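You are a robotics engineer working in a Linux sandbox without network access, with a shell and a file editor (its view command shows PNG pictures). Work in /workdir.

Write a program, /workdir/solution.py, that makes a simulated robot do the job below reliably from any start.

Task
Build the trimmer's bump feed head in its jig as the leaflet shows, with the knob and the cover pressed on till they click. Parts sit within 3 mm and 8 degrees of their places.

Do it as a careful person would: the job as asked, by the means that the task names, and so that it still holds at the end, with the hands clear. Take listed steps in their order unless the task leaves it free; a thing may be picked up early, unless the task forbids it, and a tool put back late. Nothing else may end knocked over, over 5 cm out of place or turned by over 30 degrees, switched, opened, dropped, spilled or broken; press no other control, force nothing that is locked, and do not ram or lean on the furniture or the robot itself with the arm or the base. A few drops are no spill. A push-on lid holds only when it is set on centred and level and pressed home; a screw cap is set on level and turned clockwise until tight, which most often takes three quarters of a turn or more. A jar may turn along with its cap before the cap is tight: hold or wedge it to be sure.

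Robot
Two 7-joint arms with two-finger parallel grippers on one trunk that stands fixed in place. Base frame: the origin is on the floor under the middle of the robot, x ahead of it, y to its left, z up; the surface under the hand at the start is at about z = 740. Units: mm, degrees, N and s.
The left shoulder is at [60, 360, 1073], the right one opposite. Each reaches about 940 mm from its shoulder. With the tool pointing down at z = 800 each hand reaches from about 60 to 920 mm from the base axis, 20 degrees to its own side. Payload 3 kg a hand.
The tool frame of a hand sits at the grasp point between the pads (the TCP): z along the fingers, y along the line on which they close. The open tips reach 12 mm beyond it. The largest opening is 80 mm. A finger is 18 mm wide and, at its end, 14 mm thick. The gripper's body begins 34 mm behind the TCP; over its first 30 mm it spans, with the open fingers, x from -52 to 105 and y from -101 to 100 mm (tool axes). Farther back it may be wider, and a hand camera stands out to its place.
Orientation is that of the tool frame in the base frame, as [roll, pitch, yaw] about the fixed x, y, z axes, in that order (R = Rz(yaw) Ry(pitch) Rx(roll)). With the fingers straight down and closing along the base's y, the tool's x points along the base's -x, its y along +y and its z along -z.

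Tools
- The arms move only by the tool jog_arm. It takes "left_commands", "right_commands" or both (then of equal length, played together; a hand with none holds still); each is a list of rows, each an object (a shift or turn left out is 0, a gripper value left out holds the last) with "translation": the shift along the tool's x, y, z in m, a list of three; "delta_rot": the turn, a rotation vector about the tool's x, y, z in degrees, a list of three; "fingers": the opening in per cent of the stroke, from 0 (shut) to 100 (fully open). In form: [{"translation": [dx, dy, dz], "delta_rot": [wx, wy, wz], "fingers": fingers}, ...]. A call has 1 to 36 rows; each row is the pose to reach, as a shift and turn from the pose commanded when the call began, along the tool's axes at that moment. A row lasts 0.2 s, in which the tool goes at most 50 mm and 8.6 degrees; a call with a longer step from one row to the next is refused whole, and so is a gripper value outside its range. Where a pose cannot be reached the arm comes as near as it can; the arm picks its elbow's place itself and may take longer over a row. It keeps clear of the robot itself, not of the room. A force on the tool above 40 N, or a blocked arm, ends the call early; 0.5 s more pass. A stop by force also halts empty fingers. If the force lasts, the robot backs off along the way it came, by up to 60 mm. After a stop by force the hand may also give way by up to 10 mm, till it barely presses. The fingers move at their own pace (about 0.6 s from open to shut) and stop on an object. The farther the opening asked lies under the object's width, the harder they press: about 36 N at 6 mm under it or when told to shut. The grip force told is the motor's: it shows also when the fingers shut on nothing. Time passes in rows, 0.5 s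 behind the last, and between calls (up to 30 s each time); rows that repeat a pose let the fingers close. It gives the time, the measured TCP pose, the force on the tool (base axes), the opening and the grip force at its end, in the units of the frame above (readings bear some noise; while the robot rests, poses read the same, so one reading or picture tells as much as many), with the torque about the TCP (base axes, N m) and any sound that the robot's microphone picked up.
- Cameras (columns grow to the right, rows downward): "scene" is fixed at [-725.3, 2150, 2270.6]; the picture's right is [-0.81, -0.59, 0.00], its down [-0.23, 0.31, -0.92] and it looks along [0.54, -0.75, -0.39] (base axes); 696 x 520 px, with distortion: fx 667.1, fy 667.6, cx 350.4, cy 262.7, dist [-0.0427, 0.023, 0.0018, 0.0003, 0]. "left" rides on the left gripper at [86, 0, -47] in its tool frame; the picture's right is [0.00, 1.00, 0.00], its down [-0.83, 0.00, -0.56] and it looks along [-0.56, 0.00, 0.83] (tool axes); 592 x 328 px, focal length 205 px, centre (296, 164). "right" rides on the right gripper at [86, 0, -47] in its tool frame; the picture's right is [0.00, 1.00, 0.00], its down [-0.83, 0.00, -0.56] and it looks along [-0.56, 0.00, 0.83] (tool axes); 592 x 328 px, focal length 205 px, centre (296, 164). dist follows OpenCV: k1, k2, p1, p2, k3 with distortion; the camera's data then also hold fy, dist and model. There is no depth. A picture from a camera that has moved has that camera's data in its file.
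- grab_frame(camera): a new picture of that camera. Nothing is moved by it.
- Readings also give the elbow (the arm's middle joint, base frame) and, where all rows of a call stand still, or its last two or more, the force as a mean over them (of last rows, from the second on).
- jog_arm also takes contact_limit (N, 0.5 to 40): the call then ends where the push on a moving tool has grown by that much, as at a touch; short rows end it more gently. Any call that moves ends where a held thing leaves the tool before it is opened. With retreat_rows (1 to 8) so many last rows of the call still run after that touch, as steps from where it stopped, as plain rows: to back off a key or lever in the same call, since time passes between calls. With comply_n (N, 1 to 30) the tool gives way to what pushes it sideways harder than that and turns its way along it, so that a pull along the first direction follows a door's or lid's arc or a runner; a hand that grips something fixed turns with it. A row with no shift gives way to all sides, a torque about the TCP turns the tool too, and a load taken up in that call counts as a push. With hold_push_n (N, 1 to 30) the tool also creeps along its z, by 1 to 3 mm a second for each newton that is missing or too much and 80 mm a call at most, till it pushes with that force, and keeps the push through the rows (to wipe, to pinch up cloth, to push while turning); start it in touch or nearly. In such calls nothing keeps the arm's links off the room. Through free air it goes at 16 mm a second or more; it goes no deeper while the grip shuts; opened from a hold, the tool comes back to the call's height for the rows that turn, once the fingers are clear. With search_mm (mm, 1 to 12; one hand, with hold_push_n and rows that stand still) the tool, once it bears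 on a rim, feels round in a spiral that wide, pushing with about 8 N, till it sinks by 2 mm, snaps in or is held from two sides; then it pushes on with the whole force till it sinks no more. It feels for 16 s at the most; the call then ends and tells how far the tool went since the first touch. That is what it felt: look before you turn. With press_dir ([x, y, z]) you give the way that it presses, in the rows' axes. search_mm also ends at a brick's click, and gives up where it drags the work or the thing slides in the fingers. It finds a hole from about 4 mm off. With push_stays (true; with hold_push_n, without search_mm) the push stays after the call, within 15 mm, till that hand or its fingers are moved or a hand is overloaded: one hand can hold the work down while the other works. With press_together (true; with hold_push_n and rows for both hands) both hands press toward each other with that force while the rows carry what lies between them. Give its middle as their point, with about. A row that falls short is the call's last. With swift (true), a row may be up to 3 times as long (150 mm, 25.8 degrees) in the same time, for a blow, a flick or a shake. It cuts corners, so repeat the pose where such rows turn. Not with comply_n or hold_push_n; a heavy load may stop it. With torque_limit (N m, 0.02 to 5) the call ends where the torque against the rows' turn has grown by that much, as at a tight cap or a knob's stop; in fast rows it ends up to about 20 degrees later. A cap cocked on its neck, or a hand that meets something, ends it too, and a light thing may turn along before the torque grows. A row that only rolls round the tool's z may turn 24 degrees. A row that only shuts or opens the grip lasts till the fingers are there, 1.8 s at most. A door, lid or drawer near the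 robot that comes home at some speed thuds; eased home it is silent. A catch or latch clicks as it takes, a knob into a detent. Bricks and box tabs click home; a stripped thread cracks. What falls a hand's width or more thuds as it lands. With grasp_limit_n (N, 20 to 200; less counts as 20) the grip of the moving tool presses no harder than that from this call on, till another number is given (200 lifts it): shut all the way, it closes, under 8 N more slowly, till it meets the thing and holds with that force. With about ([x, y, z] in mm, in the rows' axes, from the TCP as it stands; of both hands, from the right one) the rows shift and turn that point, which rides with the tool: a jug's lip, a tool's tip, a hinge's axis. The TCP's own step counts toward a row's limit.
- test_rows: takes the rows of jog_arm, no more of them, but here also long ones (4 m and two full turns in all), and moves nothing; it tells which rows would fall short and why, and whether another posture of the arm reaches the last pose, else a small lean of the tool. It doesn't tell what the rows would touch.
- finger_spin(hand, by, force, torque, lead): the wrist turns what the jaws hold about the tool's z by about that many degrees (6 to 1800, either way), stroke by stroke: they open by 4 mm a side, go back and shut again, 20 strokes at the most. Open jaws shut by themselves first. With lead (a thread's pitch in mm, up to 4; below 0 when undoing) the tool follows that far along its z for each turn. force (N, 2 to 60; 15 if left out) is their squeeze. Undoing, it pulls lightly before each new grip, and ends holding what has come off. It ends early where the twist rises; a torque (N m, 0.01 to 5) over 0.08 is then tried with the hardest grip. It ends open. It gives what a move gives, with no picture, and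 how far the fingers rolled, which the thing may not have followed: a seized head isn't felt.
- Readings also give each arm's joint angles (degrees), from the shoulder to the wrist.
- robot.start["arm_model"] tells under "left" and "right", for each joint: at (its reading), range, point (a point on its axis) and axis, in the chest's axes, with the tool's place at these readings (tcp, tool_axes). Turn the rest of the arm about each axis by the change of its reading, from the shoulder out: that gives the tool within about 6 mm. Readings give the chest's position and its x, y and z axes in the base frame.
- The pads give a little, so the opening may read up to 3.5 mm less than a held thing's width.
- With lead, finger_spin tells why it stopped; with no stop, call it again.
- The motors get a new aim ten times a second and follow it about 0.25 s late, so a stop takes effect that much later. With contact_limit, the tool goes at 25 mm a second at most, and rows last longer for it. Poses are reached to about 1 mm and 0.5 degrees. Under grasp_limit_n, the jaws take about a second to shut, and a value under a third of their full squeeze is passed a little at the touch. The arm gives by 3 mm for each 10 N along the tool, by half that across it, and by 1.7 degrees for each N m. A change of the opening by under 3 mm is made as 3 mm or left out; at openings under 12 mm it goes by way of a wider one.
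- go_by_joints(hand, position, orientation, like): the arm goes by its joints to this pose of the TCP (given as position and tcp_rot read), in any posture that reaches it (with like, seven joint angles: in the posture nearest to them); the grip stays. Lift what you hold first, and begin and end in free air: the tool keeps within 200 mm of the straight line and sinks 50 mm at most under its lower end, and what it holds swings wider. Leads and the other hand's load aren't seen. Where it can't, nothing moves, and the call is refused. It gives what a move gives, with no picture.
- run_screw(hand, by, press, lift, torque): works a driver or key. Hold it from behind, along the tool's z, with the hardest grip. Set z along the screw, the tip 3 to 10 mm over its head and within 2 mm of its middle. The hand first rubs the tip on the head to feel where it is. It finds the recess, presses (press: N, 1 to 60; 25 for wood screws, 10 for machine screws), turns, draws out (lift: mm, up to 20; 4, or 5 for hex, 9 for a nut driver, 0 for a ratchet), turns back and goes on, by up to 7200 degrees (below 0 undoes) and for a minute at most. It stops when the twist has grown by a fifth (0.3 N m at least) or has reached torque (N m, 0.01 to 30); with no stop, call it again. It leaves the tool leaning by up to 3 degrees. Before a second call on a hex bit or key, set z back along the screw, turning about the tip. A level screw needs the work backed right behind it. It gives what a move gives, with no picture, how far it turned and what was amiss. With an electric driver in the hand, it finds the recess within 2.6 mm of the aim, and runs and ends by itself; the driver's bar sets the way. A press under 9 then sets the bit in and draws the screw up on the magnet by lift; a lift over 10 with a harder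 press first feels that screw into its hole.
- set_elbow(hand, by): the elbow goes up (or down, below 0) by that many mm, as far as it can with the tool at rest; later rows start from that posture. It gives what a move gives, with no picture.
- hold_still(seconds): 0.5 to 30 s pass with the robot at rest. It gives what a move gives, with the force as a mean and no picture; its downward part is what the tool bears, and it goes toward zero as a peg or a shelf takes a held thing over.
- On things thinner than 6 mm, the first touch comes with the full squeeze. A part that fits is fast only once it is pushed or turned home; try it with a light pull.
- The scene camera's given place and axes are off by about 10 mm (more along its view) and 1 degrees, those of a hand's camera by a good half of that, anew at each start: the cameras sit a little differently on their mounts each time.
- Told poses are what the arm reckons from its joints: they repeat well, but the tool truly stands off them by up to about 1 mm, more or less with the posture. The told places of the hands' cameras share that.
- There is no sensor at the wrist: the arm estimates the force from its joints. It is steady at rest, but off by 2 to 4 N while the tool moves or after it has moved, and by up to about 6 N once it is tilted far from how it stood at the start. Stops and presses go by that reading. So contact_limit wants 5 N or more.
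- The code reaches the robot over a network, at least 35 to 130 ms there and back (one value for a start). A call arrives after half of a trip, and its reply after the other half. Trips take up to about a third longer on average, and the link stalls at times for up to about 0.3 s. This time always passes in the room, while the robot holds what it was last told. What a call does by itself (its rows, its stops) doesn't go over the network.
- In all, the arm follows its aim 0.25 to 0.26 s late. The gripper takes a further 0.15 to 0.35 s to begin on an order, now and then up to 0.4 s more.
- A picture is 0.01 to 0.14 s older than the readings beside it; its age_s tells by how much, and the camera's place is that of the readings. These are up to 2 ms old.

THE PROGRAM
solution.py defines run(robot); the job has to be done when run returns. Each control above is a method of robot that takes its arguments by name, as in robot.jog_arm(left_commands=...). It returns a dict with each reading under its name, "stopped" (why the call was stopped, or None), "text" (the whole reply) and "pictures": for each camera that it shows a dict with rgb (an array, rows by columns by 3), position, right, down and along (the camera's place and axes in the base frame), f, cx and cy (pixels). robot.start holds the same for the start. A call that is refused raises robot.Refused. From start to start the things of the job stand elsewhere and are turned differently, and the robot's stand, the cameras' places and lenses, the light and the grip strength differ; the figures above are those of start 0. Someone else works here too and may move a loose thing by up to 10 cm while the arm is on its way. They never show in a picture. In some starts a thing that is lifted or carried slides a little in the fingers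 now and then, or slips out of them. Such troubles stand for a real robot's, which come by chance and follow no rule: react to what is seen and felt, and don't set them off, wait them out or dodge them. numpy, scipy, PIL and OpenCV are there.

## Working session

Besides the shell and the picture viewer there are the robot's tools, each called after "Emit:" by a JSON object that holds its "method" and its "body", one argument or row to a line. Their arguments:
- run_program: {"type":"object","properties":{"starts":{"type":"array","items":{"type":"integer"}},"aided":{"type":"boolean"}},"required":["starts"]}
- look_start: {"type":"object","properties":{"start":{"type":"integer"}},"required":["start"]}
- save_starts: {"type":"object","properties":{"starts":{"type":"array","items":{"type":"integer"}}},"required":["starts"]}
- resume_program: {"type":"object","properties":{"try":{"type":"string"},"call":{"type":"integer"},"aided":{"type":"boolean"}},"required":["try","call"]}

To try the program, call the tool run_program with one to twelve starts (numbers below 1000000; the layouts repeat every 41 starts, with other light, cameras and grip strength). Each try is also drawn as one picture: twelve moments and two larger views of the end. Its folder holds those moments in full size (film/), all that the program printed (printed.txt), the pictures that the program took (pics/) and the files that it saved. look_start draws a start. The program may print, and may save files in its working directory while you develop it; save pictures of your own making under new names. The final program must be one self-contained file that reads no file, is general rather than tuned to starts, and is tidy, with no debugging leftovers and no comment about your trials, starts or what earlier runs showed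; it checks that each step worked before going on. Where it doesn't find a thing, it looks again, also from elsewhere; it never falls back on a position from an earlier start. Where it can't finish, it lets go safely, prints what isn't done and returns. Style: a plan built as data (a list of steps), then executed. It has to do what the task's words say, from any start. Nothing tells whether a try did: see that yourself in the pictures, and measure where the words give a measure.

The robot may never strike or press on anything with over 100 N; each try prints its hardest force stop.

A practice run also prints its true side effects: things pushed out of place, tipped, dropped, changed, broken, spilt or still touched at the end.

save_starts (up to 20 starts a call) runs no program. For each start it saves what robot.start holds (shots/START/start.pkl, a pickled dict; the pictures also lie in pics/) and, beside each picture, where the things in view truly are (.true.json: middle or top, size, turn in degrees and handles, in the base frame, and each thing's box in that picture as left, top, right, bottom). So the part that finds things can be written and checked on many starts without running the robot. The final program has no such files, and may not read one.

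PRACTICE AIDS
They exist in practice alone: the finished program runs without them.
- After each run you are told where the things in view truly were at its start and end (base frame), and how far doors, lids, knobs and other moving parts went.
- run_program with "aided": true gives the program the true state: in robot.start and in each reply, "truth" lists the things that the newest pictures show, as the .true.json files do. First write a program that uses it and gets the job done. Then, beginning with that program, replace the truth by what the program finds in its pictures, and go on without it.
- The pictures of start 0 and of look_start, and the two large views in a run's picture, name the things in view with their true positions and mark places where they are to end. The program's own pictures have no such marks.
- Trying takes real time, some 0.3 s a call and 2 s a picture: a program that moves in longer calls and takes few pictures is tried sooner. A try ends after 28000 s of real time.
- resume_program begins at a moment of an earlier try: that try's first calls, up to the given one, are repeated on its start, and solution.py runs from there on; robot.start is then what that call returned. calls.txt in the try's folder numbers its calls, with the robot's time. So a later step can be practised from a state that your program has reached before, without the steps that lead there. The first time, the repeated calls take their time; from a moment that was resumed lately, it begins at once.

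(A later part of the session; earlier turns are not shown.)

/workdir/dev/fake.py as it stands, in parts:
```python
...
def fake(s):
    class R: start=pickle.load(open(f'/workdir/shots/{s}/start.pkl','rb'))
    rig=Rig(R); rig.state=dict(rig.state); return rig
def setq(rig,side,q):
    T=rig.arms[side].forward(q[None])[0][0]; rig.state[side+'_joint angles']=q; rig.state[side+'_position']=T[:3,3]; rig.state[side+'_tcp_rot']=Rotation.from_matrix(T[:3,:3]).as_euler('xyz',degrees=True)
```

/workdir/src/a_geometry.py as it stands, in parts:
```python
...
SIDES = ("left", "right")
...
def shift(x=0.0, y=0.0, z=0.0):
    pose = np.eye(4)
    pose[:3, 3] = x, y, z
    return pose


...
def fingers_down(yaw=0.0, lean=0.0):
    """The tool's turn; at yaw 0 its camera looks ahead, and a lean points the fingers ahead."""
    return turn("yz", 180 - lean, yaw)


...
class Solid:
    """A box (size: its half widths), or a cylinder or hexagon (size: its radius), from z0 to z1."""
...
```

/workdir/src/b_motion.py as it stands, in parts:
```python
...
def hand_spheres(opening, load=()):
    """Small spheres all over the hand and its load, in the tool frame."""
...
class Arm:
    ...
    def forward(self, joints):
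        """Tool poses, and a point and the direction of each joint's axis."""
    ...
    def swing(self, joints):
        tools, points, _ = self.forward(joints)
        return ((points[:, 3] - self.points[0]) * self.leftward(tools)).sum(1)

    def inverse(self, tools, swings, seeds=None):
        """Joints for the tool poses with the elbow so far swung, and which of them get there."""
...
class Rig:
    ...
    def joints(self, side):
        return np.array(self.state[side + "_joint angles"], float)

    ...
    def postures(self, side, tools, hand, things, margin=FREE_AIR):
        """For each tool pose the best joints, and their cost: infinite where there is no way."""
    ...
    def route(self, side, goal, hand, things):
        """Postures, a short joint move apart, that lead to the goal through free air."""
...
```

```bash
cd /workdir; ls; ls src dev runs; wc -l src/* dev/*; cat src/a_geometry.py
```

```text
dev
pics
runs
shots
solution.py
src
start0
tab.py
dev:
base.py
build.py
cal6.py
collect.py
fake.py
fit0.py
fit1.py
kin.py
mont.py
ortho.py
t_gbj.py

runs:
004_start4
005_start0
006_start0
007_start0
008_start26
009_start26
010_start26
011_start26
012_start26
013_start108
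013_start116
014_start26

src:
a_geometry.py
b_motion.py
c_vision.py
  152 src/a_geometry.py
  240 src/b_motion.py
   96 src/c_vision.py
   58 dev/base.py
    5 dev/build.py
    8 dev/cal6.py
   90 dev/collect.py
    8 dev/fake.py
   62 dev/fit0.py
   17 dev/fit1.py
   28 dev/kin.py
   13 dev/mont.py
   21 dev/ortho.py
   15 dev/t_gbj.py
  813 total
"""Builds the trimmer's bump feed head in its jig, in the order of the leaflet.

Lengths are in mm, angles in degrees, poses are 4 x 4 matrices in the base frame.
"""
import itertools
from dataclasses import dataclass, field

import cv2
import numpy as np
from scipy import ndimage
from scipy.optimize import least_squares
from scipy.spatial.transform import Rotation

TABLE = 740.0
SIDES = ("left", "right")


class Trouble(Exception):
    """Something did not work this time."""


# ---------------------------------------------------------------- geometry

def shift(x=0.0, y=0.0, z=0.0):
    pose = np.eye(4)
    pose[:3, 3] = x, y, z
    return pose


def turn(axes, *angles):
    pose = np.eye(4)
    pose[:3, :3] = Rotation.from_euler(axes, [angles], degrees=True).as_matrix()[0]
    return pose


def nudge(pose, by):
    """The pose shifted by by[:3] and turned about its own origin by by[3:], in base axes."""
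    moved = pose.copy()
    moved[:3, :3] = Rotation.from_rotvec(by[3:6], degrees=True).as_matrix() @ pose[:3, :3]
    moved[:3, 3] += by[:3]
    return moved


def apply(pose, points):
    """Points carried by one pose or by a stack of poses."""
    return points @ np.swapaxes(pose[..., :3, :3], -1, -2) + pose[..., None, :3, 3]


def fingers_down(yaw=0.0, lean=0.0):
    """The tool's turn; at yaw 0 its camera looks ahead, and a lean points the fingers ahead."""
    return turn("yz", 180 - lean, yaw)


def heading(pose):
    return np.degrees(np.arctan2(pose[1, 0], pose[0, 0]))


def tilt(pose):
    return np.degrees(np.arccos(np.clip(pose[2, 2], -1, 1)))


def grid(*axes):
    return np.array(list(itertools.product(*axes)), float)


def span(reach, step):
    count = int(round(reach / step))
    return np.arange(-count, count + 1) * float(step)


def unit(vectors):
    return vectors / (np.linalg.norm(vectors, axis=-1, keepdims=True) + 1e-9)


def inv(pose):
    return np.linalg.inv(pose)


class Solid:
    """A box (size: its half widths), or a cylinder or hexagon (size: its radius), from z0 to z1."""

    def __init__(self, kind, size, z0, z1, at=np.eye(4), bore=0.0):
        self.kind, self.size, self.bore = kind, size, bore
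        self.half = (z1 - z0) / 2
        self.pose = at @ shift(z=z0 + self.half)
        self.extent = np.array([*size, self.half] if kind == "box" else [size, size, self.half])

    def moved(self, pose):
        return Solid(self.kind, self.size, -self.half, self.half, pose @ self.pose, self.bore)

    def distance(self, points):
        """Signed distance from the surface."""
        x, y, z = np.moveaxis(np.abs((points - self.pose[:3, 3]) @ self.pose[:3, :3]), -1, 0)
        if self.kind == "box":
            x, y = x - self.size[0], y - self.size[1]
            side = np.where((x > 0) & (y > 0), np.hypot(x, y), np.maximum(x, y))
        elif self.kind == "hexagon":
            side = np.maximum(y, 0.866 * x + 0.5 * y) - 0.866 * self.size
        else:
            radius = np.hypot(x, y)
            side = np.maximum(radius - self.size, self.bore - radius if self.bore else -np.inf)
        z = z - self.half
        return np.where((side > 0) & (z > 0), np.hypot(side, z), np.maximum(side, z))

    def edges(self, step, eye=None):
        """Points along the edges and the edges' directions; for an eye, a cylinder's outline too."""
        up, lines, uprights = np.array([0, 0, self.half]), [], []
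        if self.kind == "round":
            for radius in filter(None, (self.size, self.bore)):
                angle = np.linspace(0, 2 * np.pi, max(8, int(6.3 * radius / step)), endpoint=False)
                ring = np.c_[np.cos(angle), np.sin(angle), 0 * angle]
                lines += [(radius * ring + end, np.cross([0, 0, 1], ring)) for end in (up, -up)]
            if eye is not None:
                x, y, _ = (eye - self.pose[:3, 3]) @ self.pose[:3, :3]
                if np.hypot(x, y) > self.size:
                    angle = np.arctan2(y, x) + np.arccos(self.size / np.hypot(x, y)) * np.array([1, -1])
                    uprights = self.size * np.c_[np.cos(angle), np.sin(angle), 0 * angle]
        else:
            angle = np.radians(np.arange(0, 360, 60))
            uprights = (self.extent * [(1, 1, 0), (-1, 1, 0), (-1, -1, 0), (1, -1, 0)] if self.kind == "box"
                        else self.size * np.c_[np.cos(angle), np.sin(angle), 0 * angle])
            for a, b in zip(uprights, np.roll(uprights, 1, 0)):
                lines += [segment(a + end, b + end, step) for end in (up, -up)]
        lines += [segment(foot - up, foot + up, step) for foot in uprights]
        points, directions = join(lines)
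        return apply(self.pose, points), directions @ self.pose[:3, :3].T


def segment(a, b, step):
    count = int(round(np.linalg.norm(b - a) / step))
    return a + (np.arange(count)[:, None] + 0.5) / max(count, 1) * (b - a), np.tile(unit(b - a), (count, 1))


def join(lines):
    return np.vstack([line[0] for line in lines]), np.vstack([line[1] for line in lines])


def placed(solids, pose):
    return [solid.moved(pose) for solid in solids]


def distance(solids, points, within=60.0):
    """Each point's distance from the nearest solid, told exactly up to `within`."""
    nearest = np.full(points.shape[:-1], within)
    if points.size:
        flat = points.reshape(-1, 3)
        low, high = flat.min(0) - within, flat.max(0) + within
        for solid in solids:
            reach = np.abs(solid.pose[:3, :3]) @ solid.extent
            if np.all(solid.pose[:3, 3] + reach > low) and np.all(solid.pose[:3, 3] - reach < high):
                nearest = np.minimum(nearest, solid.distance(points))
    return nearest
```

```bash
cd /workdir; cat src/b_motion.py
```

```text
from a_geometry import *  # DEV


# ---------------------------------------------------------------- the arms

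CAMERA = shift(86, 0, -47) @ turn("zy", 90, -34.2)
FREE_AIR = 10.0
CAUTION = 20.0

# Room that the arms keep out of: round the head's mast, and outside the right upper arm,
# where the workshop's pillar may stand out of the cameras' sight.
KEEP_OUT = [Solid("round", 70, 0, 2500), Solid("round", 185, 0, 2500, shift(265, -562))]

# How far each elbow may be swung to the left of the line from its shoulder to its hand.
SWINGS = {"left": (0, -60, 60, -130, 130), "right": (40, 80, 120, 160, 200, 240)}


def finger_solids(opening):
    return [Solid("box", (9, thick / 2), z0, z1, shift(y=sign * (opening / 2 + inset + thick / 2)))
            for sign in (1, -1) for inset, thick, z0, z1 in ((0, 14, -8, 12), (2, 18, -22, -8), (8, 19, -34, -22))]


PALM = [Solid("box", (20, 101), -100, -34), Solid("box", (7, 101), -67, -34),
        Solid("box", (16, 15), -83, -47, shift(-36)), Solid("box", (32, 8), -100, -64, shift(50)),
        Solid("box", (12, 12), -26, -4, CAMERA), Solid("round", 48, -160, -100)]


def hand_spheres(opening, load=()):
    """Small spheres all over the hand and its load, in the tool frame."""
    groups = [(finger_solids(opening), 8, 0.0), (PALM, 13, 2.5), (load, 8, 0.0)]
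    clouds = [(solid.edges(step)[0], radius) for solids, step, radius in groups for solid in solids]
    corners = [apply(solid.pose, grid(*[(-1, 1)] * 3) * solid.extent) for solid in finger_solids(opening) + PALM[:5]]
    clouds += [(points, 0.0 if index < 6 else 2.5) for index, points in enumerate(corners)]
    return (np.vstack([points for points, _ in clouds]),
            np.concatenate([np.full(len(points), radius) for points, radius in clouds]))


class Arm:
    """Kinematics of one arm, for many postures at a time."""

    LINK_RADII = np.array([62] * 3 + [58] * 3 + [56] * 3 + [32] * 4 + [50] * 5)

    def __init__(self, start, side):
        model = start["arm_model"][side]
        chest = shift(*start["chest position"])
        chest[:3, :3] = np.array(start["chest axes"]).T
        self.zero, self.swings = np.array(model["at"]), np.array(SWINGS[side], float)
        self.limits = np.array(model["range"]) + [6, -6]
        self.limits[3, 0] = 36  # short of a stretched arm
        self.points = apply(chest, np.array(model["point"]))
        self.axes = unit(np.array(model["axis"]) @ chest[:3, :3].T)
        self.tool = shift(*model["tcp"])
        self.tool[:3, :3] = Rotation.from_matrix(np.array(model["tool_axes"]).T).as_matrix()
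        self.tool = chest @ self.tool

    def forward(self, joints):
        """Tool poses, and a point and the direction of each joint's axis."""
        poses, points, axes = np.tile(np.eye(4), (len(joints), 1, 1)), [], []
        for point, axis, angle in zip(self.points, self.axes, np.radians(joints - self.zero).T):
            points.append(poses[:, :3, :3] @ point + poses[:, :3, 3])
            axes.append(poses[:, :3, :3] @ axis)
            twist = np.zeros((4, 4))
            twist[:3, :3], twist[:3, 3] = np.cross(np.eye(3), axis), np.cross(point, axis)
            angle = angle[:, None, None]
            poses = poses @ (np.eye(4) + np.sin(angle) * twist + (1 - np.cos(angle)) * (twist @ twist))
        return poses @ self.tool, np.stack(points, 1), np.stack(axes, 1)

    def leftward(self, tools):
        """The level direction across the line from the shoulder to each wrist."""
        return unit(np.cross([0, 0, 1], tools[:, :3, 3] - 200 * tools[:, :3, 2] - self.points[0]))

    def swing(self, joints):
        tools, points, _ = self.forward(joints)
        return ((points[:, 3] - self.points[0]) * self.leftward(tools)).sum(1)

    def inverse(self, tools, swings, seeds=None):
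        """Joints for the tool poses with the elbow so far swung, and which of them get there."""
        leftward = self.leftward(tools)
        if seeds is None:
            bearing = np.degrees(np.arctan2(-leftward[:, 0], leftward[:, 1]))
            yaw = np.degrees(np.arctan2(-tools[:, 0, 1], tools[:, 1, 1]))
            seeds = np.tile([0.0, 35, 0, 100, 0, 55, 0], (len(tools), 1))
            seeds[:, 0], seeds[:, 2], seeds[:, 4] = bearing + 0.35 * swings, -0.35 * swings, 0.2 * swings
            seeds[:, 6] = (bearing - yaw - 0.1 * swings + 225) % 360 - 225
        joints, busy = seeds.copy(), np.arange(len(seeds))
        for _ in range(30):
            now, points, axes = self.forward(joints[busy])
            have, want, left = now[:, :3, :3], tools[busy, :3, :3], leftward[busy, None]
            error = np.c_[tools[busy, :3, 3] - now[:, :3, 3], 150 * np.cross(have, want, axis=1).sum(2),
                          swings[busy] - ((points[:, 3:4] - self.points[0]) * left).sum(2)[:, 0]]
            short = (np.abs(error[:, :6]).max(1) > 0.1) | (np.abs(error[:, 6]) > 3) | ((have * want).sum((1, 2)) < 2)
            elbow = (np.cross(axes, points[:, 3:4] - points) * left).sum(2) * (np.arange(7) < 3)
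            rates = np.dstack([np.cross(axes, now[:, None, :3, 3] - points), 300 * axes, elbow])[short]
            busy = busy[short]
            if not len(busy):
                break
            step = rates @ np.linalg.solve(rates.transpose(0, 2, 1) @ rates + 60 * np.eye(7), error[short, :, None])
            step = np.degrees(step[..., 0])
            step /= np.maximum(1, np.abs(step).max(1, keepdims=True) / 22)
            joints[busy] = np.clip(joints[busy] + step, *self.limits.T)
        return joints, ~np.isin(np.arange(len(seeds)), busy)

    def raised(self, joints):
        """Postures like this one with the hand higher up."""
        tool = self.forward(joints[None])[0][0]
        inward = unit((self.points[0] - tool[:3, 3]) * [1, 1, 0])
        lifts = ((0, 50), (20, 130), (40, max(TABLE + 340 - tool[2, 3], 20)))
        tools = np.array([shift(*(back * inward + [0, 0, up])) @ tool for back, up in lifts])
        lifted, there = self.inverse(tools, self.swing(joints[None]).repeat(3), np.tile(joints, (3, 1)))
        return lifted[there]

    def stops(self, a, b):
        """A joint move cut into short pieces, with the tool kept from sagging between its ends."""
        joints = np.linspace(a, b, int(np.max(np.abs(b - a) / [45, 30, 45, 45, 60, 60, 150])) + 2)
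        tools = self.forward(joints)[0]
        tools[:, 2, 3] = np.maximum(tools[:, 2, 3], np.linspace(tools[0, 2, 3], tools[-1, 2, 3], len(joints)))
        lifted, there = self.inverse(tools, self.swing(joints), joints)
        return np.where(there[:, None], lifted, joints)

    def strain(self, joints):
        """Grows towards the joints' limits and with a twisted upper arm or forearm."""
        slack = np.minimum(joints - self.limits[:, 0], self.limits[:, 1] - joints)
        return 3 * (np.maximum(1 - slack / 22, 0) ** 2).sum(1) + (joints[:, [2, 4]] ** 2).sum(1) / 100 ** 2

    def links(self, joints):
        """Centres of the spheres that cover the links."""
        _, points, axes = self.forward(joints)
        upper, elbow, wrist, flange = (points[:, j] for j in (2, 3, 4, 6))
        centres = [upper - back * axes[:, 2] for back in (30, 100, 170)]
        centres += [elbow + aside * axes[:, 3] for aside in (-55, 0, 55)]
        centres += [wrist - back * axes[:, 4] for back in (330, 270, 210)]
        centres += [wrist - back * axes[:, 4] + aside * axes[:, 5] for back in (140, 80) for aside in (-80, 80)]
        centres += [wrist + aside * axes[:, 5] for aside in (-75, 0, 75)]
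        centres += [flange - back * axes[:, 6] for back in (70, 140)]
        return np.stack(centres, 1)


class Rig:
    """The robot, moved so that it keeps clear of the things it is told about."""

    def __init__(self, robot):
        self.robot, self.state = robot, robot.start
        self.arms = {side: Arm(robot.start, side) for side in SIDES}

    def tool(self, side):
        return shift(*self.state[side + "_position"]) @ turn("xyz", *self.state[side + "_tcp_rot"])

    def joints(self, side):
        return np.array(self.state[side + "_joint angles"], float)

    def gap(self, side):
        return self.state[side + "_finger_gap"]

    def call(self, name, **arguments):
        try:
            self.state = {**self.state, **getattr(self.robot, name)(**arguments)}
        except self.robot.Refused as refusal:
            raise Trouble(f"{name} was refused: {refusal}") from refusal
        return self.state

    def jog(self, side, target, step=25.0, **options):
        """Goes straight to the target pose, and tells whether it got through without a stop."""
        change = inv(self.tool(side)) @ target
        twist = Rotation.from_matrix(change[:3, :3]).as_rotvec(degrees=True)
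        count = int(min(max(np.linalg.norm(change[:3, 3]) / step, np.linalg.norm(twist) / 6), 35)) + 1
        rows = [{"translation": (change[:3, 3] * share / 1000).tolist(), "delta_rot": (twist * share).tolist()}
                for share in np.arange(1, count + 1) / count]
        return not self.call("jog_arm", **{side + "_commands": rows}, **options)["stopped"]

    def fingers(self, side, opening, **options):
        self.call("jog_arm", **{side + "_commands": [{"fingers": float(np.clip(opening / 0.8, 0, 100))}]}, **options)

    def other_arm(self, side):
        other = SIDES[side == "left"]
        centres = self.arms[other].links(self.joints(other)[None])[0]
        return ([Solid("round", radius, -radius, radius, shift(*centre))
                 for centre, radius in zip(centres, Arm.LINK_RADII)]
                + placed([Solid("box", (105, 105), -130, 15)], self.tool(other)))

    def hand_room(self, side, tools, hand, things):
        """Room round each of the hand's spheres at each tool pose."""
        points, radii = hand
        centres = apply(tools, points)
        around = distance(KEEP_OUT + self.other_arm(side), centres) - CAUTION
        return np.minimum(distance(things, centres), around) - radii

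    def link_room(self, side, joints, things):
        solids = [solid for solid in things if solid.pose[2, 3] > TABLE + 50] + KEEP_OUT + self.other_arm(side)
        return distance(solids, self.arms[side].links(joints), 150.0) - Arm.LINK_RADII - CAUTION + FREE_AIR

    def postures(self, side, tools, hand, things, margin=FREE_AIR):
        """For each tool pose the best joints, and their cost: infinite where there is no way."""
        arm, count = self.arms[side], len(SWINGS[side])
        best, cost = np.zeros((len(tools), 7)), np.full(len(tools), np.inf)
        near = np.flatnonzero(np.linalg.norm(tools[:, :3, 3] - 207 * tools[:, :3, 2] - arm.points[0], axis=1) < 810)
        room = self.hand_room(side, tools[near], hand, things).min(1, initial=60)
        near, room = near[room > margin], room[room > margin]
        joints, there = arm.inverse(np.repeat(tools[near], count, 0), np.tile(arm.swings, len(near)))
        costs = np.full(len(joints), np.inf)
        spare = self.link_room(side, joints[there], things).min(1, initial=60) - FREE_AIR
        costs[there] = np.where(spare > 0, arm.strain(joints[there]) + 2 * np.exp(-np.abs(spare) / 12), np.inf)
        choice = costs.reshape(-1, count).argmin(1) + count * np.arange(len(near))
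        best[near], cost[near] = joints[choice], costs[choice] + 3 * np.exp((margin - room) / 3)
        return best, cost

    def route(self, side, goal, hand, things):
        """Postures, a short joint move apart, that lead to the goal through free air."""
        arm, start = self.arms[side], self.joints(side)

        def room(joints):
            return np.hstack([self.hand_room(side, arm.forward(joints)[0], hand, things),
                              self.link_room(side, joints, things)])

        def leg(a, b):
            stops = arm.stops(nodes[a], nodes[b])
            path = np.vstack([np.linspace(p, q, int(np.abs(p - q).max() / 4) + 3) for p, q in zip(stops, stops[1:])])
            needed = np.minimum(FREE_AIR, np.minimum(at_start if a == 0 else np.inf, at_goal) - 2)
            return list(stops[1:]) if np.all(room(path) > needed) else None

        inward = 60 if side == "right" else -10
        nodes = [start, goal, *arm.raised(start), *arm.raised(goal),
                 np.r_[inward - start[2], start[1:]], np.array([inward + 15, 0, -15, 108, 0, 72, goal[6]])]
        at_start, at_goal = room(np.array(nodes[:2]))
        ways = [(0, *via, 1) for count in range(4) for via in itertools.permutations(range(2, len(nodes)), count)]
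        ways.sort(key=lambda way: sum(np.abs(nodes[a] - nodes[b]).max() + 15 for a, b in zip(way, way[1:])))
        legs = {}
        for way in ways:
            pairs = list(zip(way, way[1:]))
            if all(legs.get(pair, True) for pair in pairs) and all(
                    legs.get(pair) or legs.setdefault(pair, leg(*pair)) for pair in pairs):
                return [joints for pair in pairs for joints in legs[pair]]
        raise Trouble(f"the {side} arm has no free way")

    def travel(self, side, goal, things, load=()):
        for joints in self.route(side, goal, hand_spheres(self.gap(side), load), things):
            tool = self.arms[side].forward(joints[None])[0][0]
            self.call("go_by_joints", hand=side, position=tool[:3, 3].tolist(), like=joints.tolist(),
                      orientation=Rotation.from_matrix(tool[:3, :3]).as_euler("xyz", degrees=True).tolist())
            if self.state["stopped"] or np.abs(self.joints(side) - joints).max() > 25:
                raise Trouble(f"the {side} arm did not get where it was sent: {self.state['stopped']}")
```

```bash
cd /workdir; cat src/c_vision.py; cat dev/collect.py; cat dev/fake.py; cat dev/build.py
```

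```text
from b_motion import *  # DEV


# ---------------------------------------------------------------- pictures

class View:
    """One picture of a hand camera. `mount` is that camera's correction, shared by all its pictures."""

    def __init__(self, picture, tool, opening, mount):
        self.rgb = np.asarray(picture["rgb"])
        self.told = shift(*picture["position"])
        self.told[:3, :3] = Rotation.from_matrix(np.c_[picture["right"], picture["down"], picture["along"]]).as_matrix()
        self.focus, self.centre = picture["f"], np.array([picture["cx"], picture["cy"]]) - 0.5
        self.tool, self.mount = tool, mount
        self.fingers = placed(finger_solids(opening), tool)
        self.tones = np.log(self.rgb.astype(np.float32) + 20)

    def camera(self, mount=None):
        return self.told @ nudge(np.eye(4), self.mount if mount is None else mount)

    def eye(self):
        return self.camera()[:3, 3]

    def project(self, points, mount=None):
        """Columns and rows; far outside the picture for what lies behind the camera."""
        mount = self.mount if mount is None else mount
        camera = self.camera(mount)
        local = (points - camera[:3, 3]) @ camera[:3, :3]
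        focus = self.focus * (1 + mount[6] / 100)
        return local[..., :2] * (focus / np.maximum(local[..., 2:], 1e-2)) + self.centre + mount[7:9]

    def silhouette(self, solids, grow=0):
        mask = np.zeros(self.rgb.shape[:2], np.uint8)
        for solid in solids:
            pixels = self.project(solid.edges(max(solid.extent.max() / 12, 1))[0])
            pixels = pixels[np.abs(pixels).max(1) < 4000]
            if len(pixels) > 2:
                cv2.fillConvexPoly(mask, cv2.convexHull(np.round(pixels).astype(np.int32)), 1)
        return cv2.dilate(mask, cv2.getStructuringElement(cv2.MORPH_ELLIPSE, (2 * grow + 1,) * 2)) > 0

    def clear(self, grow=4):
        """Where the fingers leave the view free."""
        return ~self.silhouette(self.fingers, grow)

    def colour(self, name):
        red, green, blue = np.moveaxis(cv2.GaussianBlur(self.tones, (0, 0), 1.0), -1, 0)
        if name == "green":
            return (green - red > 0.085) & (green - blue > -0.04)
        if name == "purple":
            return (red - green > 0.1) & (blue - green > 0.1)
        return (red - green > 0.22) & (green - blue > 0.3) if name == "orange" else None

    def edge_field(self, blur):
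        """Edge direction as a doubled angle, near 1 in length on a clear edge and near 0 on a plain surface."""
        smooth = cv2.GaussianBlur(self.tones, (0, 0), blur)
        across, down = (cv2.Sobel(smooth, cv2.CV_32F, *order, scale=1 / 8) for order in ((1, 0), (0, 1)))
        energy = (across ** 2 + down ** 2).sum(2)
        floor = 12 * np.median(energy[:230]) + 0.0004 / blur ** 2
        ridge = cv2.dilate(energy, np.ones((2 * int(blur + 0.5) + 1,) * 2, np.uint8))
        doubled = np.dstack([(across ** 2 - down ** 2).sum(2), 2 * (across * down).sum(2)])
        return doubled / (ridge + floor)[..., None]

    def outline(self, solids, step, others=()):
        """The edges of the solids that this view shows: points and directions."""
        eye = self.eye()
        points, directions = join([solid.edges(step, eye) for solid in solids])
        pixels = self.project(points)
        seen = np.all((pixels > 3) & (pixels < np.array(self.rgb.shape[1::-1]) - 4), 1)
        points, directions = points[seen], directions[seen]
        rays = points[:, None] + unit(eye - points)[:, None] * np.geomspace(0.8, 90, 18)[:, None]
        seen = distance([*solids, *others], rays, 0.0).min(1) > -0.15
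        seen &= distance(self.fingers, rays, 2.0).min(1) > 1.0
        seen &= lookup(self.clear(0) | True, self.project(points)) > 0
        return points[seen], directions[seen]

    def normals(self, points, directions):
        along = unit(self.project(points + 0.1 * directions) - self.project(points))
        return along[:, ::-1] * [-1, 1]


def lookup(image, pixels, how=cv2.INTER_LINEAR):
    """The image's values at any array of pixel places, 0 outside it."""
    flat = pixels.reshape(-1, 2).astype(np.float32)
    rows = np.pad(flat, ((0, 1024 - len(flat) % 1024), (0, 0))).reshape(-1, 1024, 2)
    values = cv2.remap(image.astype(np.float32, copy=False), rows, None, how)
    return values.reshape(-1, *image.shape[2:])[:len(flat)].reshape(*pixels.shape[:-1], *image.shape[2:])


def top_map(views, images, xs, ys, height):
    """The views' images laid on a level plane and averaged, and the number of views on each cell."""
    cells = grid(xs, ys, [height]).reshape(len(xs), len(ys), 3)
    total = count = 0
    for view, image in zip(views, images):
        pixels, clear = view.project(cells), view.clear(8)
        total, count = total + lookup(image * clear, pixels), count + lookup(clear, pixels)
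    return total / np.maximum(count, 1e-3), count
from c_vision import *  # DEV
import pickle, time

def viewpoints(rig, side, target, reach, count, things, leans=(-30, -15, 0, 15, 30)):
    options = grid(np.arange(0, 360, 30), leans, (1.0, 1.25, 1.6))
    tools = np.array([shift(*target) @ fingers_down(yaw, lean) @ shift(*-apply(CAMERA, np.array([[0, -0.08, 1]]) * reach * far)[0])
                      for yaw, lean, far in options])
    joints, cost = rig.postures(side, tools, hand_spheres(80), things, FREE_AIR + 4)
    eyes = (tools @ CAMERA)[:, :3, 3]
    rays = unit(eyes - target)
    cost += 7 * (options[:, 2] - 1) + 6 * np.maximum(0.72 - rays[:, 2], 0)
    cost[distance(things, target + rays[:, None] * np.linspace(45, reach, 12)[:, None]).min(1) < 3] += 6
    now, chosen = rig.joints(side), []
    for _ in range(count):
        best = np.argmin(cost + np.abs(joints - now).max(1) / 120)
        if np.isinf(cost[best]):
            break
        now = joints[best]
        chosen.append(now)
        cost += 5 * np.exp((rays @ rays[best] - 1) / 0.2)
        cost[best] = np.inf
    return chosen

def run(robot):
    rig = Rig(robot); log = []; truth = {}
    def note(reply):
        for t in reply.get('truth') or []:
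            key = t['name']
            if 'eyelet' in key:
                old = [k for k in truth if 'eyelet' in k]
                d = [np.linalg.norm(np.subtract(truth[k]['centre'], t['centre'])) for k in old]
                key = old[int(np.argmin(d))] if d and (min(d) < 5 or len(old) == 2) else key + str(len(old))
            truth[key] = t
    def snap(side, tag):
        r = robot.grab_frame(camera=side); note(r)
        p = dict(r['pictures'][side]); p['rgb'] = cv2.imencode('.png', np.asarray(p['rgb']))[1]
        log.append(dict(tag=tag, side=side, pic=p, tool=rig.tool(side), gap=rig.gap(side), q=rig.joints(side), truth=r['truth'], t=rig.state['t']))
    def go(side, q, things):
        rig.travel(side, q, things); print('go', side, np.round(q), 'dev', np.round(rig.joints(side) - q), rig.state['t'])
    def park(side, things):
        sg = 1 if side == 'left' else -1
        ys = np.array([330, 290, 250, 210])
        q, c = rig.postures(side, np.array([shift(620, sg * y, 1140) @ fingers_down() for y in ys]), hand_spheres(80), things)
        b = np.argmin(c - ys / 30)
        if np.linalg.norm(rig.tool(side)[:3, 3] - [620, sg * ys[b], 1140]) > 5: go(side, q[b], things)
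    def look(side, target, reach, count, things, tag, **k):
        park(SIDES[side == 'left'], things)
        qs = viewpoints(rig, side, np.array(target, float), reach, count, things, **k)
        for q in qs:
            try: go(side, q, things)
            except Trouble as e: print('TROUBLE', e); continue
            snap(side, tag)
        return len(qs)
    note(robot.start)
    unknown = [Solid('box', (2000, 2000), 0, 1010)]
    for side in SIDES:
        rig.jog(side, shift(z=max(1075 - rig.tool(side)[2, 3], 0)) @ rig.tool(side))
    try:
        for side, sg in (('right', -1), ('left', 1)):
            park(side, unknown)
        for side, sg in (('right', -1), ('left', 1)):
            for x, y, lean in ((620, 150, -15), (500, 60, -5)):
                q, c = rig.postures(side, (shift(x, sg * y, 1090) @ fingers_down(0, lean))[None], hand_spheres(80), unknown)
                if np.isfinite(c[0]): go(side, q[0], unknown); snap(side, 'over')
                else: print('no overview', side, x, y)
            park(side, unknown)
        H = truth['trimmer head housing']; kit = shift(*H['centre'][:2]) @ turn('z', H['yaw'] + 90)
        def world():
            w = [Solid('box', (2000, 2000), 0, 740), Solid('box', (100, 240), 740, 754, kit @ shift(20)), Solid('round', 50, 754, 799, kit),
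                 Solid('round', 40, 754, 776, kit @ shift(50, -180)), Solid('round', 9, 754, 776, kit @ shift(-40, 85))]
            L = truth.get('bump feed head leaflet')
            lp = shift(*L['centre'][:2], 740) @ turn('z', L['yaw'] + 90) @ shift(-100) if L else kit @ shift(125, 0, 740)
            w += [Solid('box', (30, 215 if L else 240), 0, 300, lp @ turn('y', 27) @ shift(30)), Solid('box', (35, 215), 0, 265, lp @ shift(165))]
            for k, t in truth.items():
                if 'shirt' in k: w.append(Solid('round', 110, 740, 865, shift(*t['centre'][:2])))
                elif not any(n in k for n in ('board', 'leaflet', 'housing')):
                    w.append(Solid('round', max(t['size'][:2]) / 2 + 2, *t['foot_top_z'], shift(*t['centre'][:2])))
            return w
        for side, sg in (('left', 1), ('right', -1)):
            c = apply(kit, np.array([[20., 0, 750]]))[0]
            look(side, c + [0, sg * 190, 0], 260, 3, world(), 'survey')
            look(side, [*H['centre'][:2], 780], 180, 4, world(), 'housing')
        parts = [k for k in truth if any(n in k for n in ('bolt', 'eyelet', 'spring', 'spool', 'knob', 'cover'))]
        parts.sort(key=lambda k: truth[k]['centre'][1])
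        for k in parts:
            c = truth[k]['centre']; side = 'left' if c[1] > 0 else 'right'
            n = look(side, c, 115 if max(truth[k]['size']) < 35 else 140, 3, world(), k)
            if n < 3: print('FEW VIEWS', k, c, n)
    finally:
        pickle.dump(log, open('data.pkl', 'wb'))
import sys,pickle,time; sys.path.insert(0,'/workdir/src')
from b_motion import *
np.set_printoptions(suppress=True,precision=1,linewidth=200)
def fake(s):
    class R: start=pickle.load(open(f'/workdir/shots/{s}/start.pkl','rb'))
    rig=Rig(R); rig.state=dict(rig.state); return rig
def setq(rig,side,q):
    T=rig.arms[side].forward(q[None])[0][0]; rig.state[side+'_joint angles']=q; rig.state[side+'_position']=T[:3,3]; rig.state[side+'_tcp_rot']=Rotation.from_matrix(T[:3,:3]).as_euler('xyz',degrees=True)
import sys,glob
names=sys.argv[1:] or sorted(glob.glob('/workdir/src/[a-z]_*.py'))
text='\n\n'.join(''.join(l for l in open(n) if '# DEV' not in l).strip('\n')+'\n' for n in names)
open('/workdir/solution.py','w').write(text)
print(len(text.splitlines()),'lines')
```

View /workdir/start0/pics/000_scene.png

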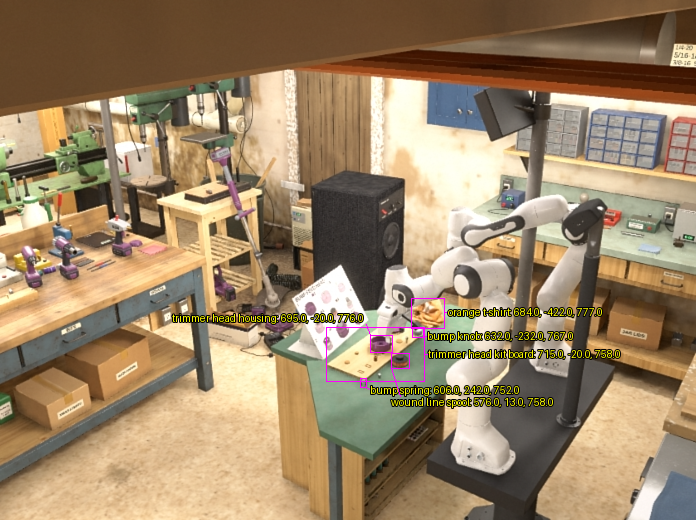

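View /workdir/start0/pics/000_left.png

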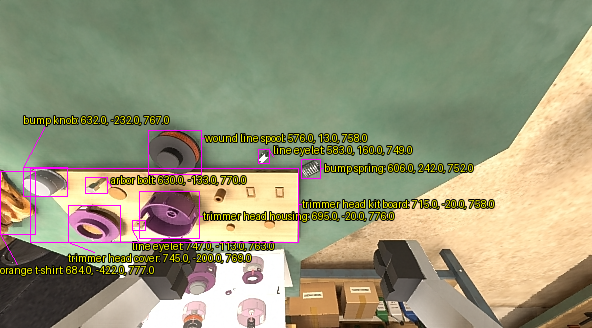

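```bash
cd /workdir; cat > dev/t_route.py <<'EOF'
from fake import *
unknown = [Solid('box', (2000, 2000), 0, 1010)]
for s in range(41):
    rig=fake(s)
    for side in SIDES:
        arm=rig.arms[side]; q=rig.joints(side); T=arm.forward(q[None])[0][0]; T[2,3]=max(T[2,3],1075)
        setq(rig,side,arm.inverse(T[None],arm.swing(q[None]),q[None])[0][0])
    out=[]
    for side,p in (('left',(500,430,1130)),('right',(620,-340,1110))):
        q,c=rig.postures(side,(shift(*p)@fingers_down())[None],hand_spheres(80),unknown)
        q0=rig.joints(side)
        try:
            t=time.time(); r=rig.route(side,q[0],hand_spheres(80),unknown); out.append((side,len(r),round(time.time()-t,2))); setq(rig,side,q[0])
        except Trouble as e: out.append((side,'FAIL',q0,q[0],c))
    print(s,out)
EOF
cd dev; python3 t_route.py
```

```text
0 [('left', 1, 0.02), ('right', 'FAIL', array([  6.6, -24.2,   7.1, 137.9,   3.1,  66.1,  11.7]), array([ 83.2,  35.1, -96. , 109.8,  35.9,  77.3, -23.2]), array([1.3]))]
1 [('left', 1, 0.02), ('right', 4, 0.1)]
2 [('left', 1, 0.02), ('right', 4, 0.1)]
3 [('left', 1, 0.02), ('right', 4, 0.1)]
4 [('left', 1, 0.02), ('right', 'FAIL', array([ 11.8, -18.7,   7.4, 138. ,   2.8,  60.4,  17.4]), array([ 83.1,  35.1, -96. , 109.8,  35.9,  77.3, -23.2]), array([1.3]))]
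5 [('left', 1, 0.02), ('right', 'FAIL', array([  9.4, -11.3,   6.5, 127.1,   1.4,  64.2,  15.2]), array([ 83.1,  35.1, -95.9, 109.7,  35.9,  77.3, -23.2]), array([1.3]))]
6 [('left', 1, 0.02), ('right', 'FAIL', array([ 16.6, -10.2,   5.3, 129.6,   1. ,  60.8,  21.3]), array([ 83.2,  35.1, -96. , 109.8,  35.9,  77.3, -23.2]), array([1.3]))]
7 [('left', 1, 0.02), ('right', 'FAIL', array([  0.1, -12.7,  -0.1, 132.2,   0.1,  60.5,   0.1]), array([ 83.2,  35.1, -96. , 109.8,  35.9,  77.3, -23.2]), array([1.3]))]
8 [('left', 1, 0.02), ('right', 'FAIL', array([  4.9, -11.3,   2.2, 130.7,   0.5,  60.6,   6.7]), array([ 83.2,  35.1, -96. , 109.8,  35.9,  77.3, -23.2]), array([1.3]))]
9 [('left', 1, 0.02), ('right', 'FAIL', array([  6. , -13.5,   5.9, 129.8,   1.5,  63.6,  11. ]), array([ 83.1,  35.1, -96. , 109.8,  35.9,  77.3, -23.2]), array([1.3]))]
10 [('left', 1, 0.02), ('right', 'FAIL', array([  7.7, -10.7,   5.7, 126.2,   1.2,  64.4,  12.9]), array([ 83.2,  35.1, -96. , 109.8,  35.9,  77.3, -23.2]), array([1.3]))]
11 [('left', 1, 0.02), ('right', 'FAIL', array([  3.2, -22.6,   4.7, 137. ,   1.9,  65.6,   6.7]), array([ 83.1,  35.1, -96. , 109.7,  35.9,  77.3, -23.2]), array([1.3]))]
12 [('left', 1, 0.02), ('right', 'FAIL', array([  6.5, -26.1,   5.6, 143.1,   2.8,  62.8,  10.3]), array([ 83.2,  35.1, -96. , 109.8,  35.9,  77.3, -23.2]), array([1.3]))]
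13 [('left', 1, 0.02), ('right', 'FAIL', array([  4.9, -15.5,   4.7, 133.9,   1.4,  61.6,   8.7]), array([ 83.2,  35.1, -96. , 109.8,  35.9,  77.3, -23.2]), array([1.3]))]
14 [('left', 1, 0.02), ('right', 'FAIL', array([ 17. , -21.5,   6.8, 139.9,   2.8,  61.5,  22. ]), array([ 83.1,  35.1, -96. , 109.8,  35.9,  77.3, -23.2]), array([1.3]))]
15 [('left', 1, 0.02), ('right', 4, 0.12)]
16 [('left', 2, 0.02), ('right', 'FAIL', array([ 10.2, -20.9,   5.5, 140.1,   2.2,  60.8,  14.2]), array([ 83.2,  35.1, -96. , 109.8,  35.9,  77.3, -23.2]), array([1.3]))]
17 [('left', 1, 0.03), ('right', 3, 0.02)]
18 [('left', 1, 0.02), ('right', 4, 0.09)]
19 [('left', 1, 0.02), ('right', 'FAIL', array([  9.3, -21.6,   6.1, 140.6,   2.6,  60.8,  13.8]), array([ 83.1,  35.1, -96. , 109.8,  35.9,  77.3, -23.2]), array([1.3]))]
20 [('left', 1, 0.03), ('right', 'FAIL', array([  8.5, -17. ,   8.8, 135.8,   3. ,  61.2,  15.3]), array([ 83.2,  35.1, -96. , 109.8,  35.9,  77.3, -23.2]), array([1.3]))]
21 [('left', 1, 0.02), ('right', 4, 0.06)]
22 [('left', 1, 0.02), ('right', 2, 0.02)]
23 [('left', 2, 0.02), ('right', 'FAIL', array([  7. , -11.1,   3.8, 130.6,   0.8,  60.7,  10.3]), array([ 83.1,  35.1, -95.9, 109.8,  35.9,  77.2, -23.2]), array([1.3]))]
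24 [('left', 1, 0.02), ('right', 'FAIL', array([  0.5, -20.1,   4.2, 139.4,   1.7,  60.6,   3.7]), array([ 83.1,  35.1, -95.9, 109.7,  35.9,  77.3, -23.2]), array([1.3]))]
25 [('left', 1, 0.02), ('right', 2, 0.03)]
26 [('left', 1, 0.02), ('right', 'FAIL', array([ 10.4,  -8.5,   5.1, 127.7,   0.8,  60.8,  15. ]), array([ 83.1,  35.1, -96. , 109.8,  35.9,  77.3, -23.2]), array([1.3]))]
27 [('left', 1, 0.02), ('right', 'FAIL', array([  9.1, -22.8,   7.2, 141.7,   3.1,  60.9,  14.2]), array([ 83.2,  35.1, -96. , 109.8,  35.9,  77.3, -23.2]), array([1.3]))]
28 [('left', 1, 0.02), ('right', 4, 0.09)]
29 [('left', 1, 0.02), ('right', 4, 0.16)]
30 [('left', 1, 0.02), ('right', 'FAIL', array([  9.6, -20.6,   6.7, 139.7,   2.7,  60.8,  14.5]), array([ 83.1,  35.1, -95.9, 109.7,  35.9,  77.3, -23.2]), array([1.3]))]
31 [('left', 1, 0.02), ('right', 'FAIL', array([  1.2,  -8.9,   2.7, 128.2,   0.5,  60.7,   3.6]), array([ 83.1,  35.1, -96. , 109.8,  35.9,  77.3, -23.2]), array([1.3]))]
32 [('left', 1, 0.02), ('right', 'FAIL', array([ 10.2, -17.3,   8.3, 130.8,   2.7,  66.3,  17. ]), array([ 83.1,  35.1, -96. , 109.8,  35.9,  77.3, -23.2]), array([1.3]))]
33 [('left', 1, 0.02), ('right', 'FAIL', array([  5.8,  -8.1,   1.7, 127.3,   0.3,  60.7,   7.3]), array([ 83.1,  35.1, -96. , 109.8,  35.9,  77.3, -23.2]), array([1.3]))]
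34 [('left', 2, 0.02), ('right', 4, 0.06)]
35 [('left', 1, 0.02), ('right', 3, 0.03)]
36 [('left', 1, 0.02), ('right', 'FAIL', array([ 18.9, -12.4,   3.4, 131.9,   0.9,  60.5,  21.9]), array([ 83.1,  35.1, -95.9, 109.8,  35.9,  77.3, -23.2]), array([1.3]))]
37 [('left', 1, 0.02), ('right', 3, 0.03)]
38 [('left', 1, 0.02), ('right', 4, 0.07)]
39 [('left', 1, 0.02), ('right', 4, 0.1)]
40 [('left', 1, 0.02), ('right', 3, 0.02)]
```

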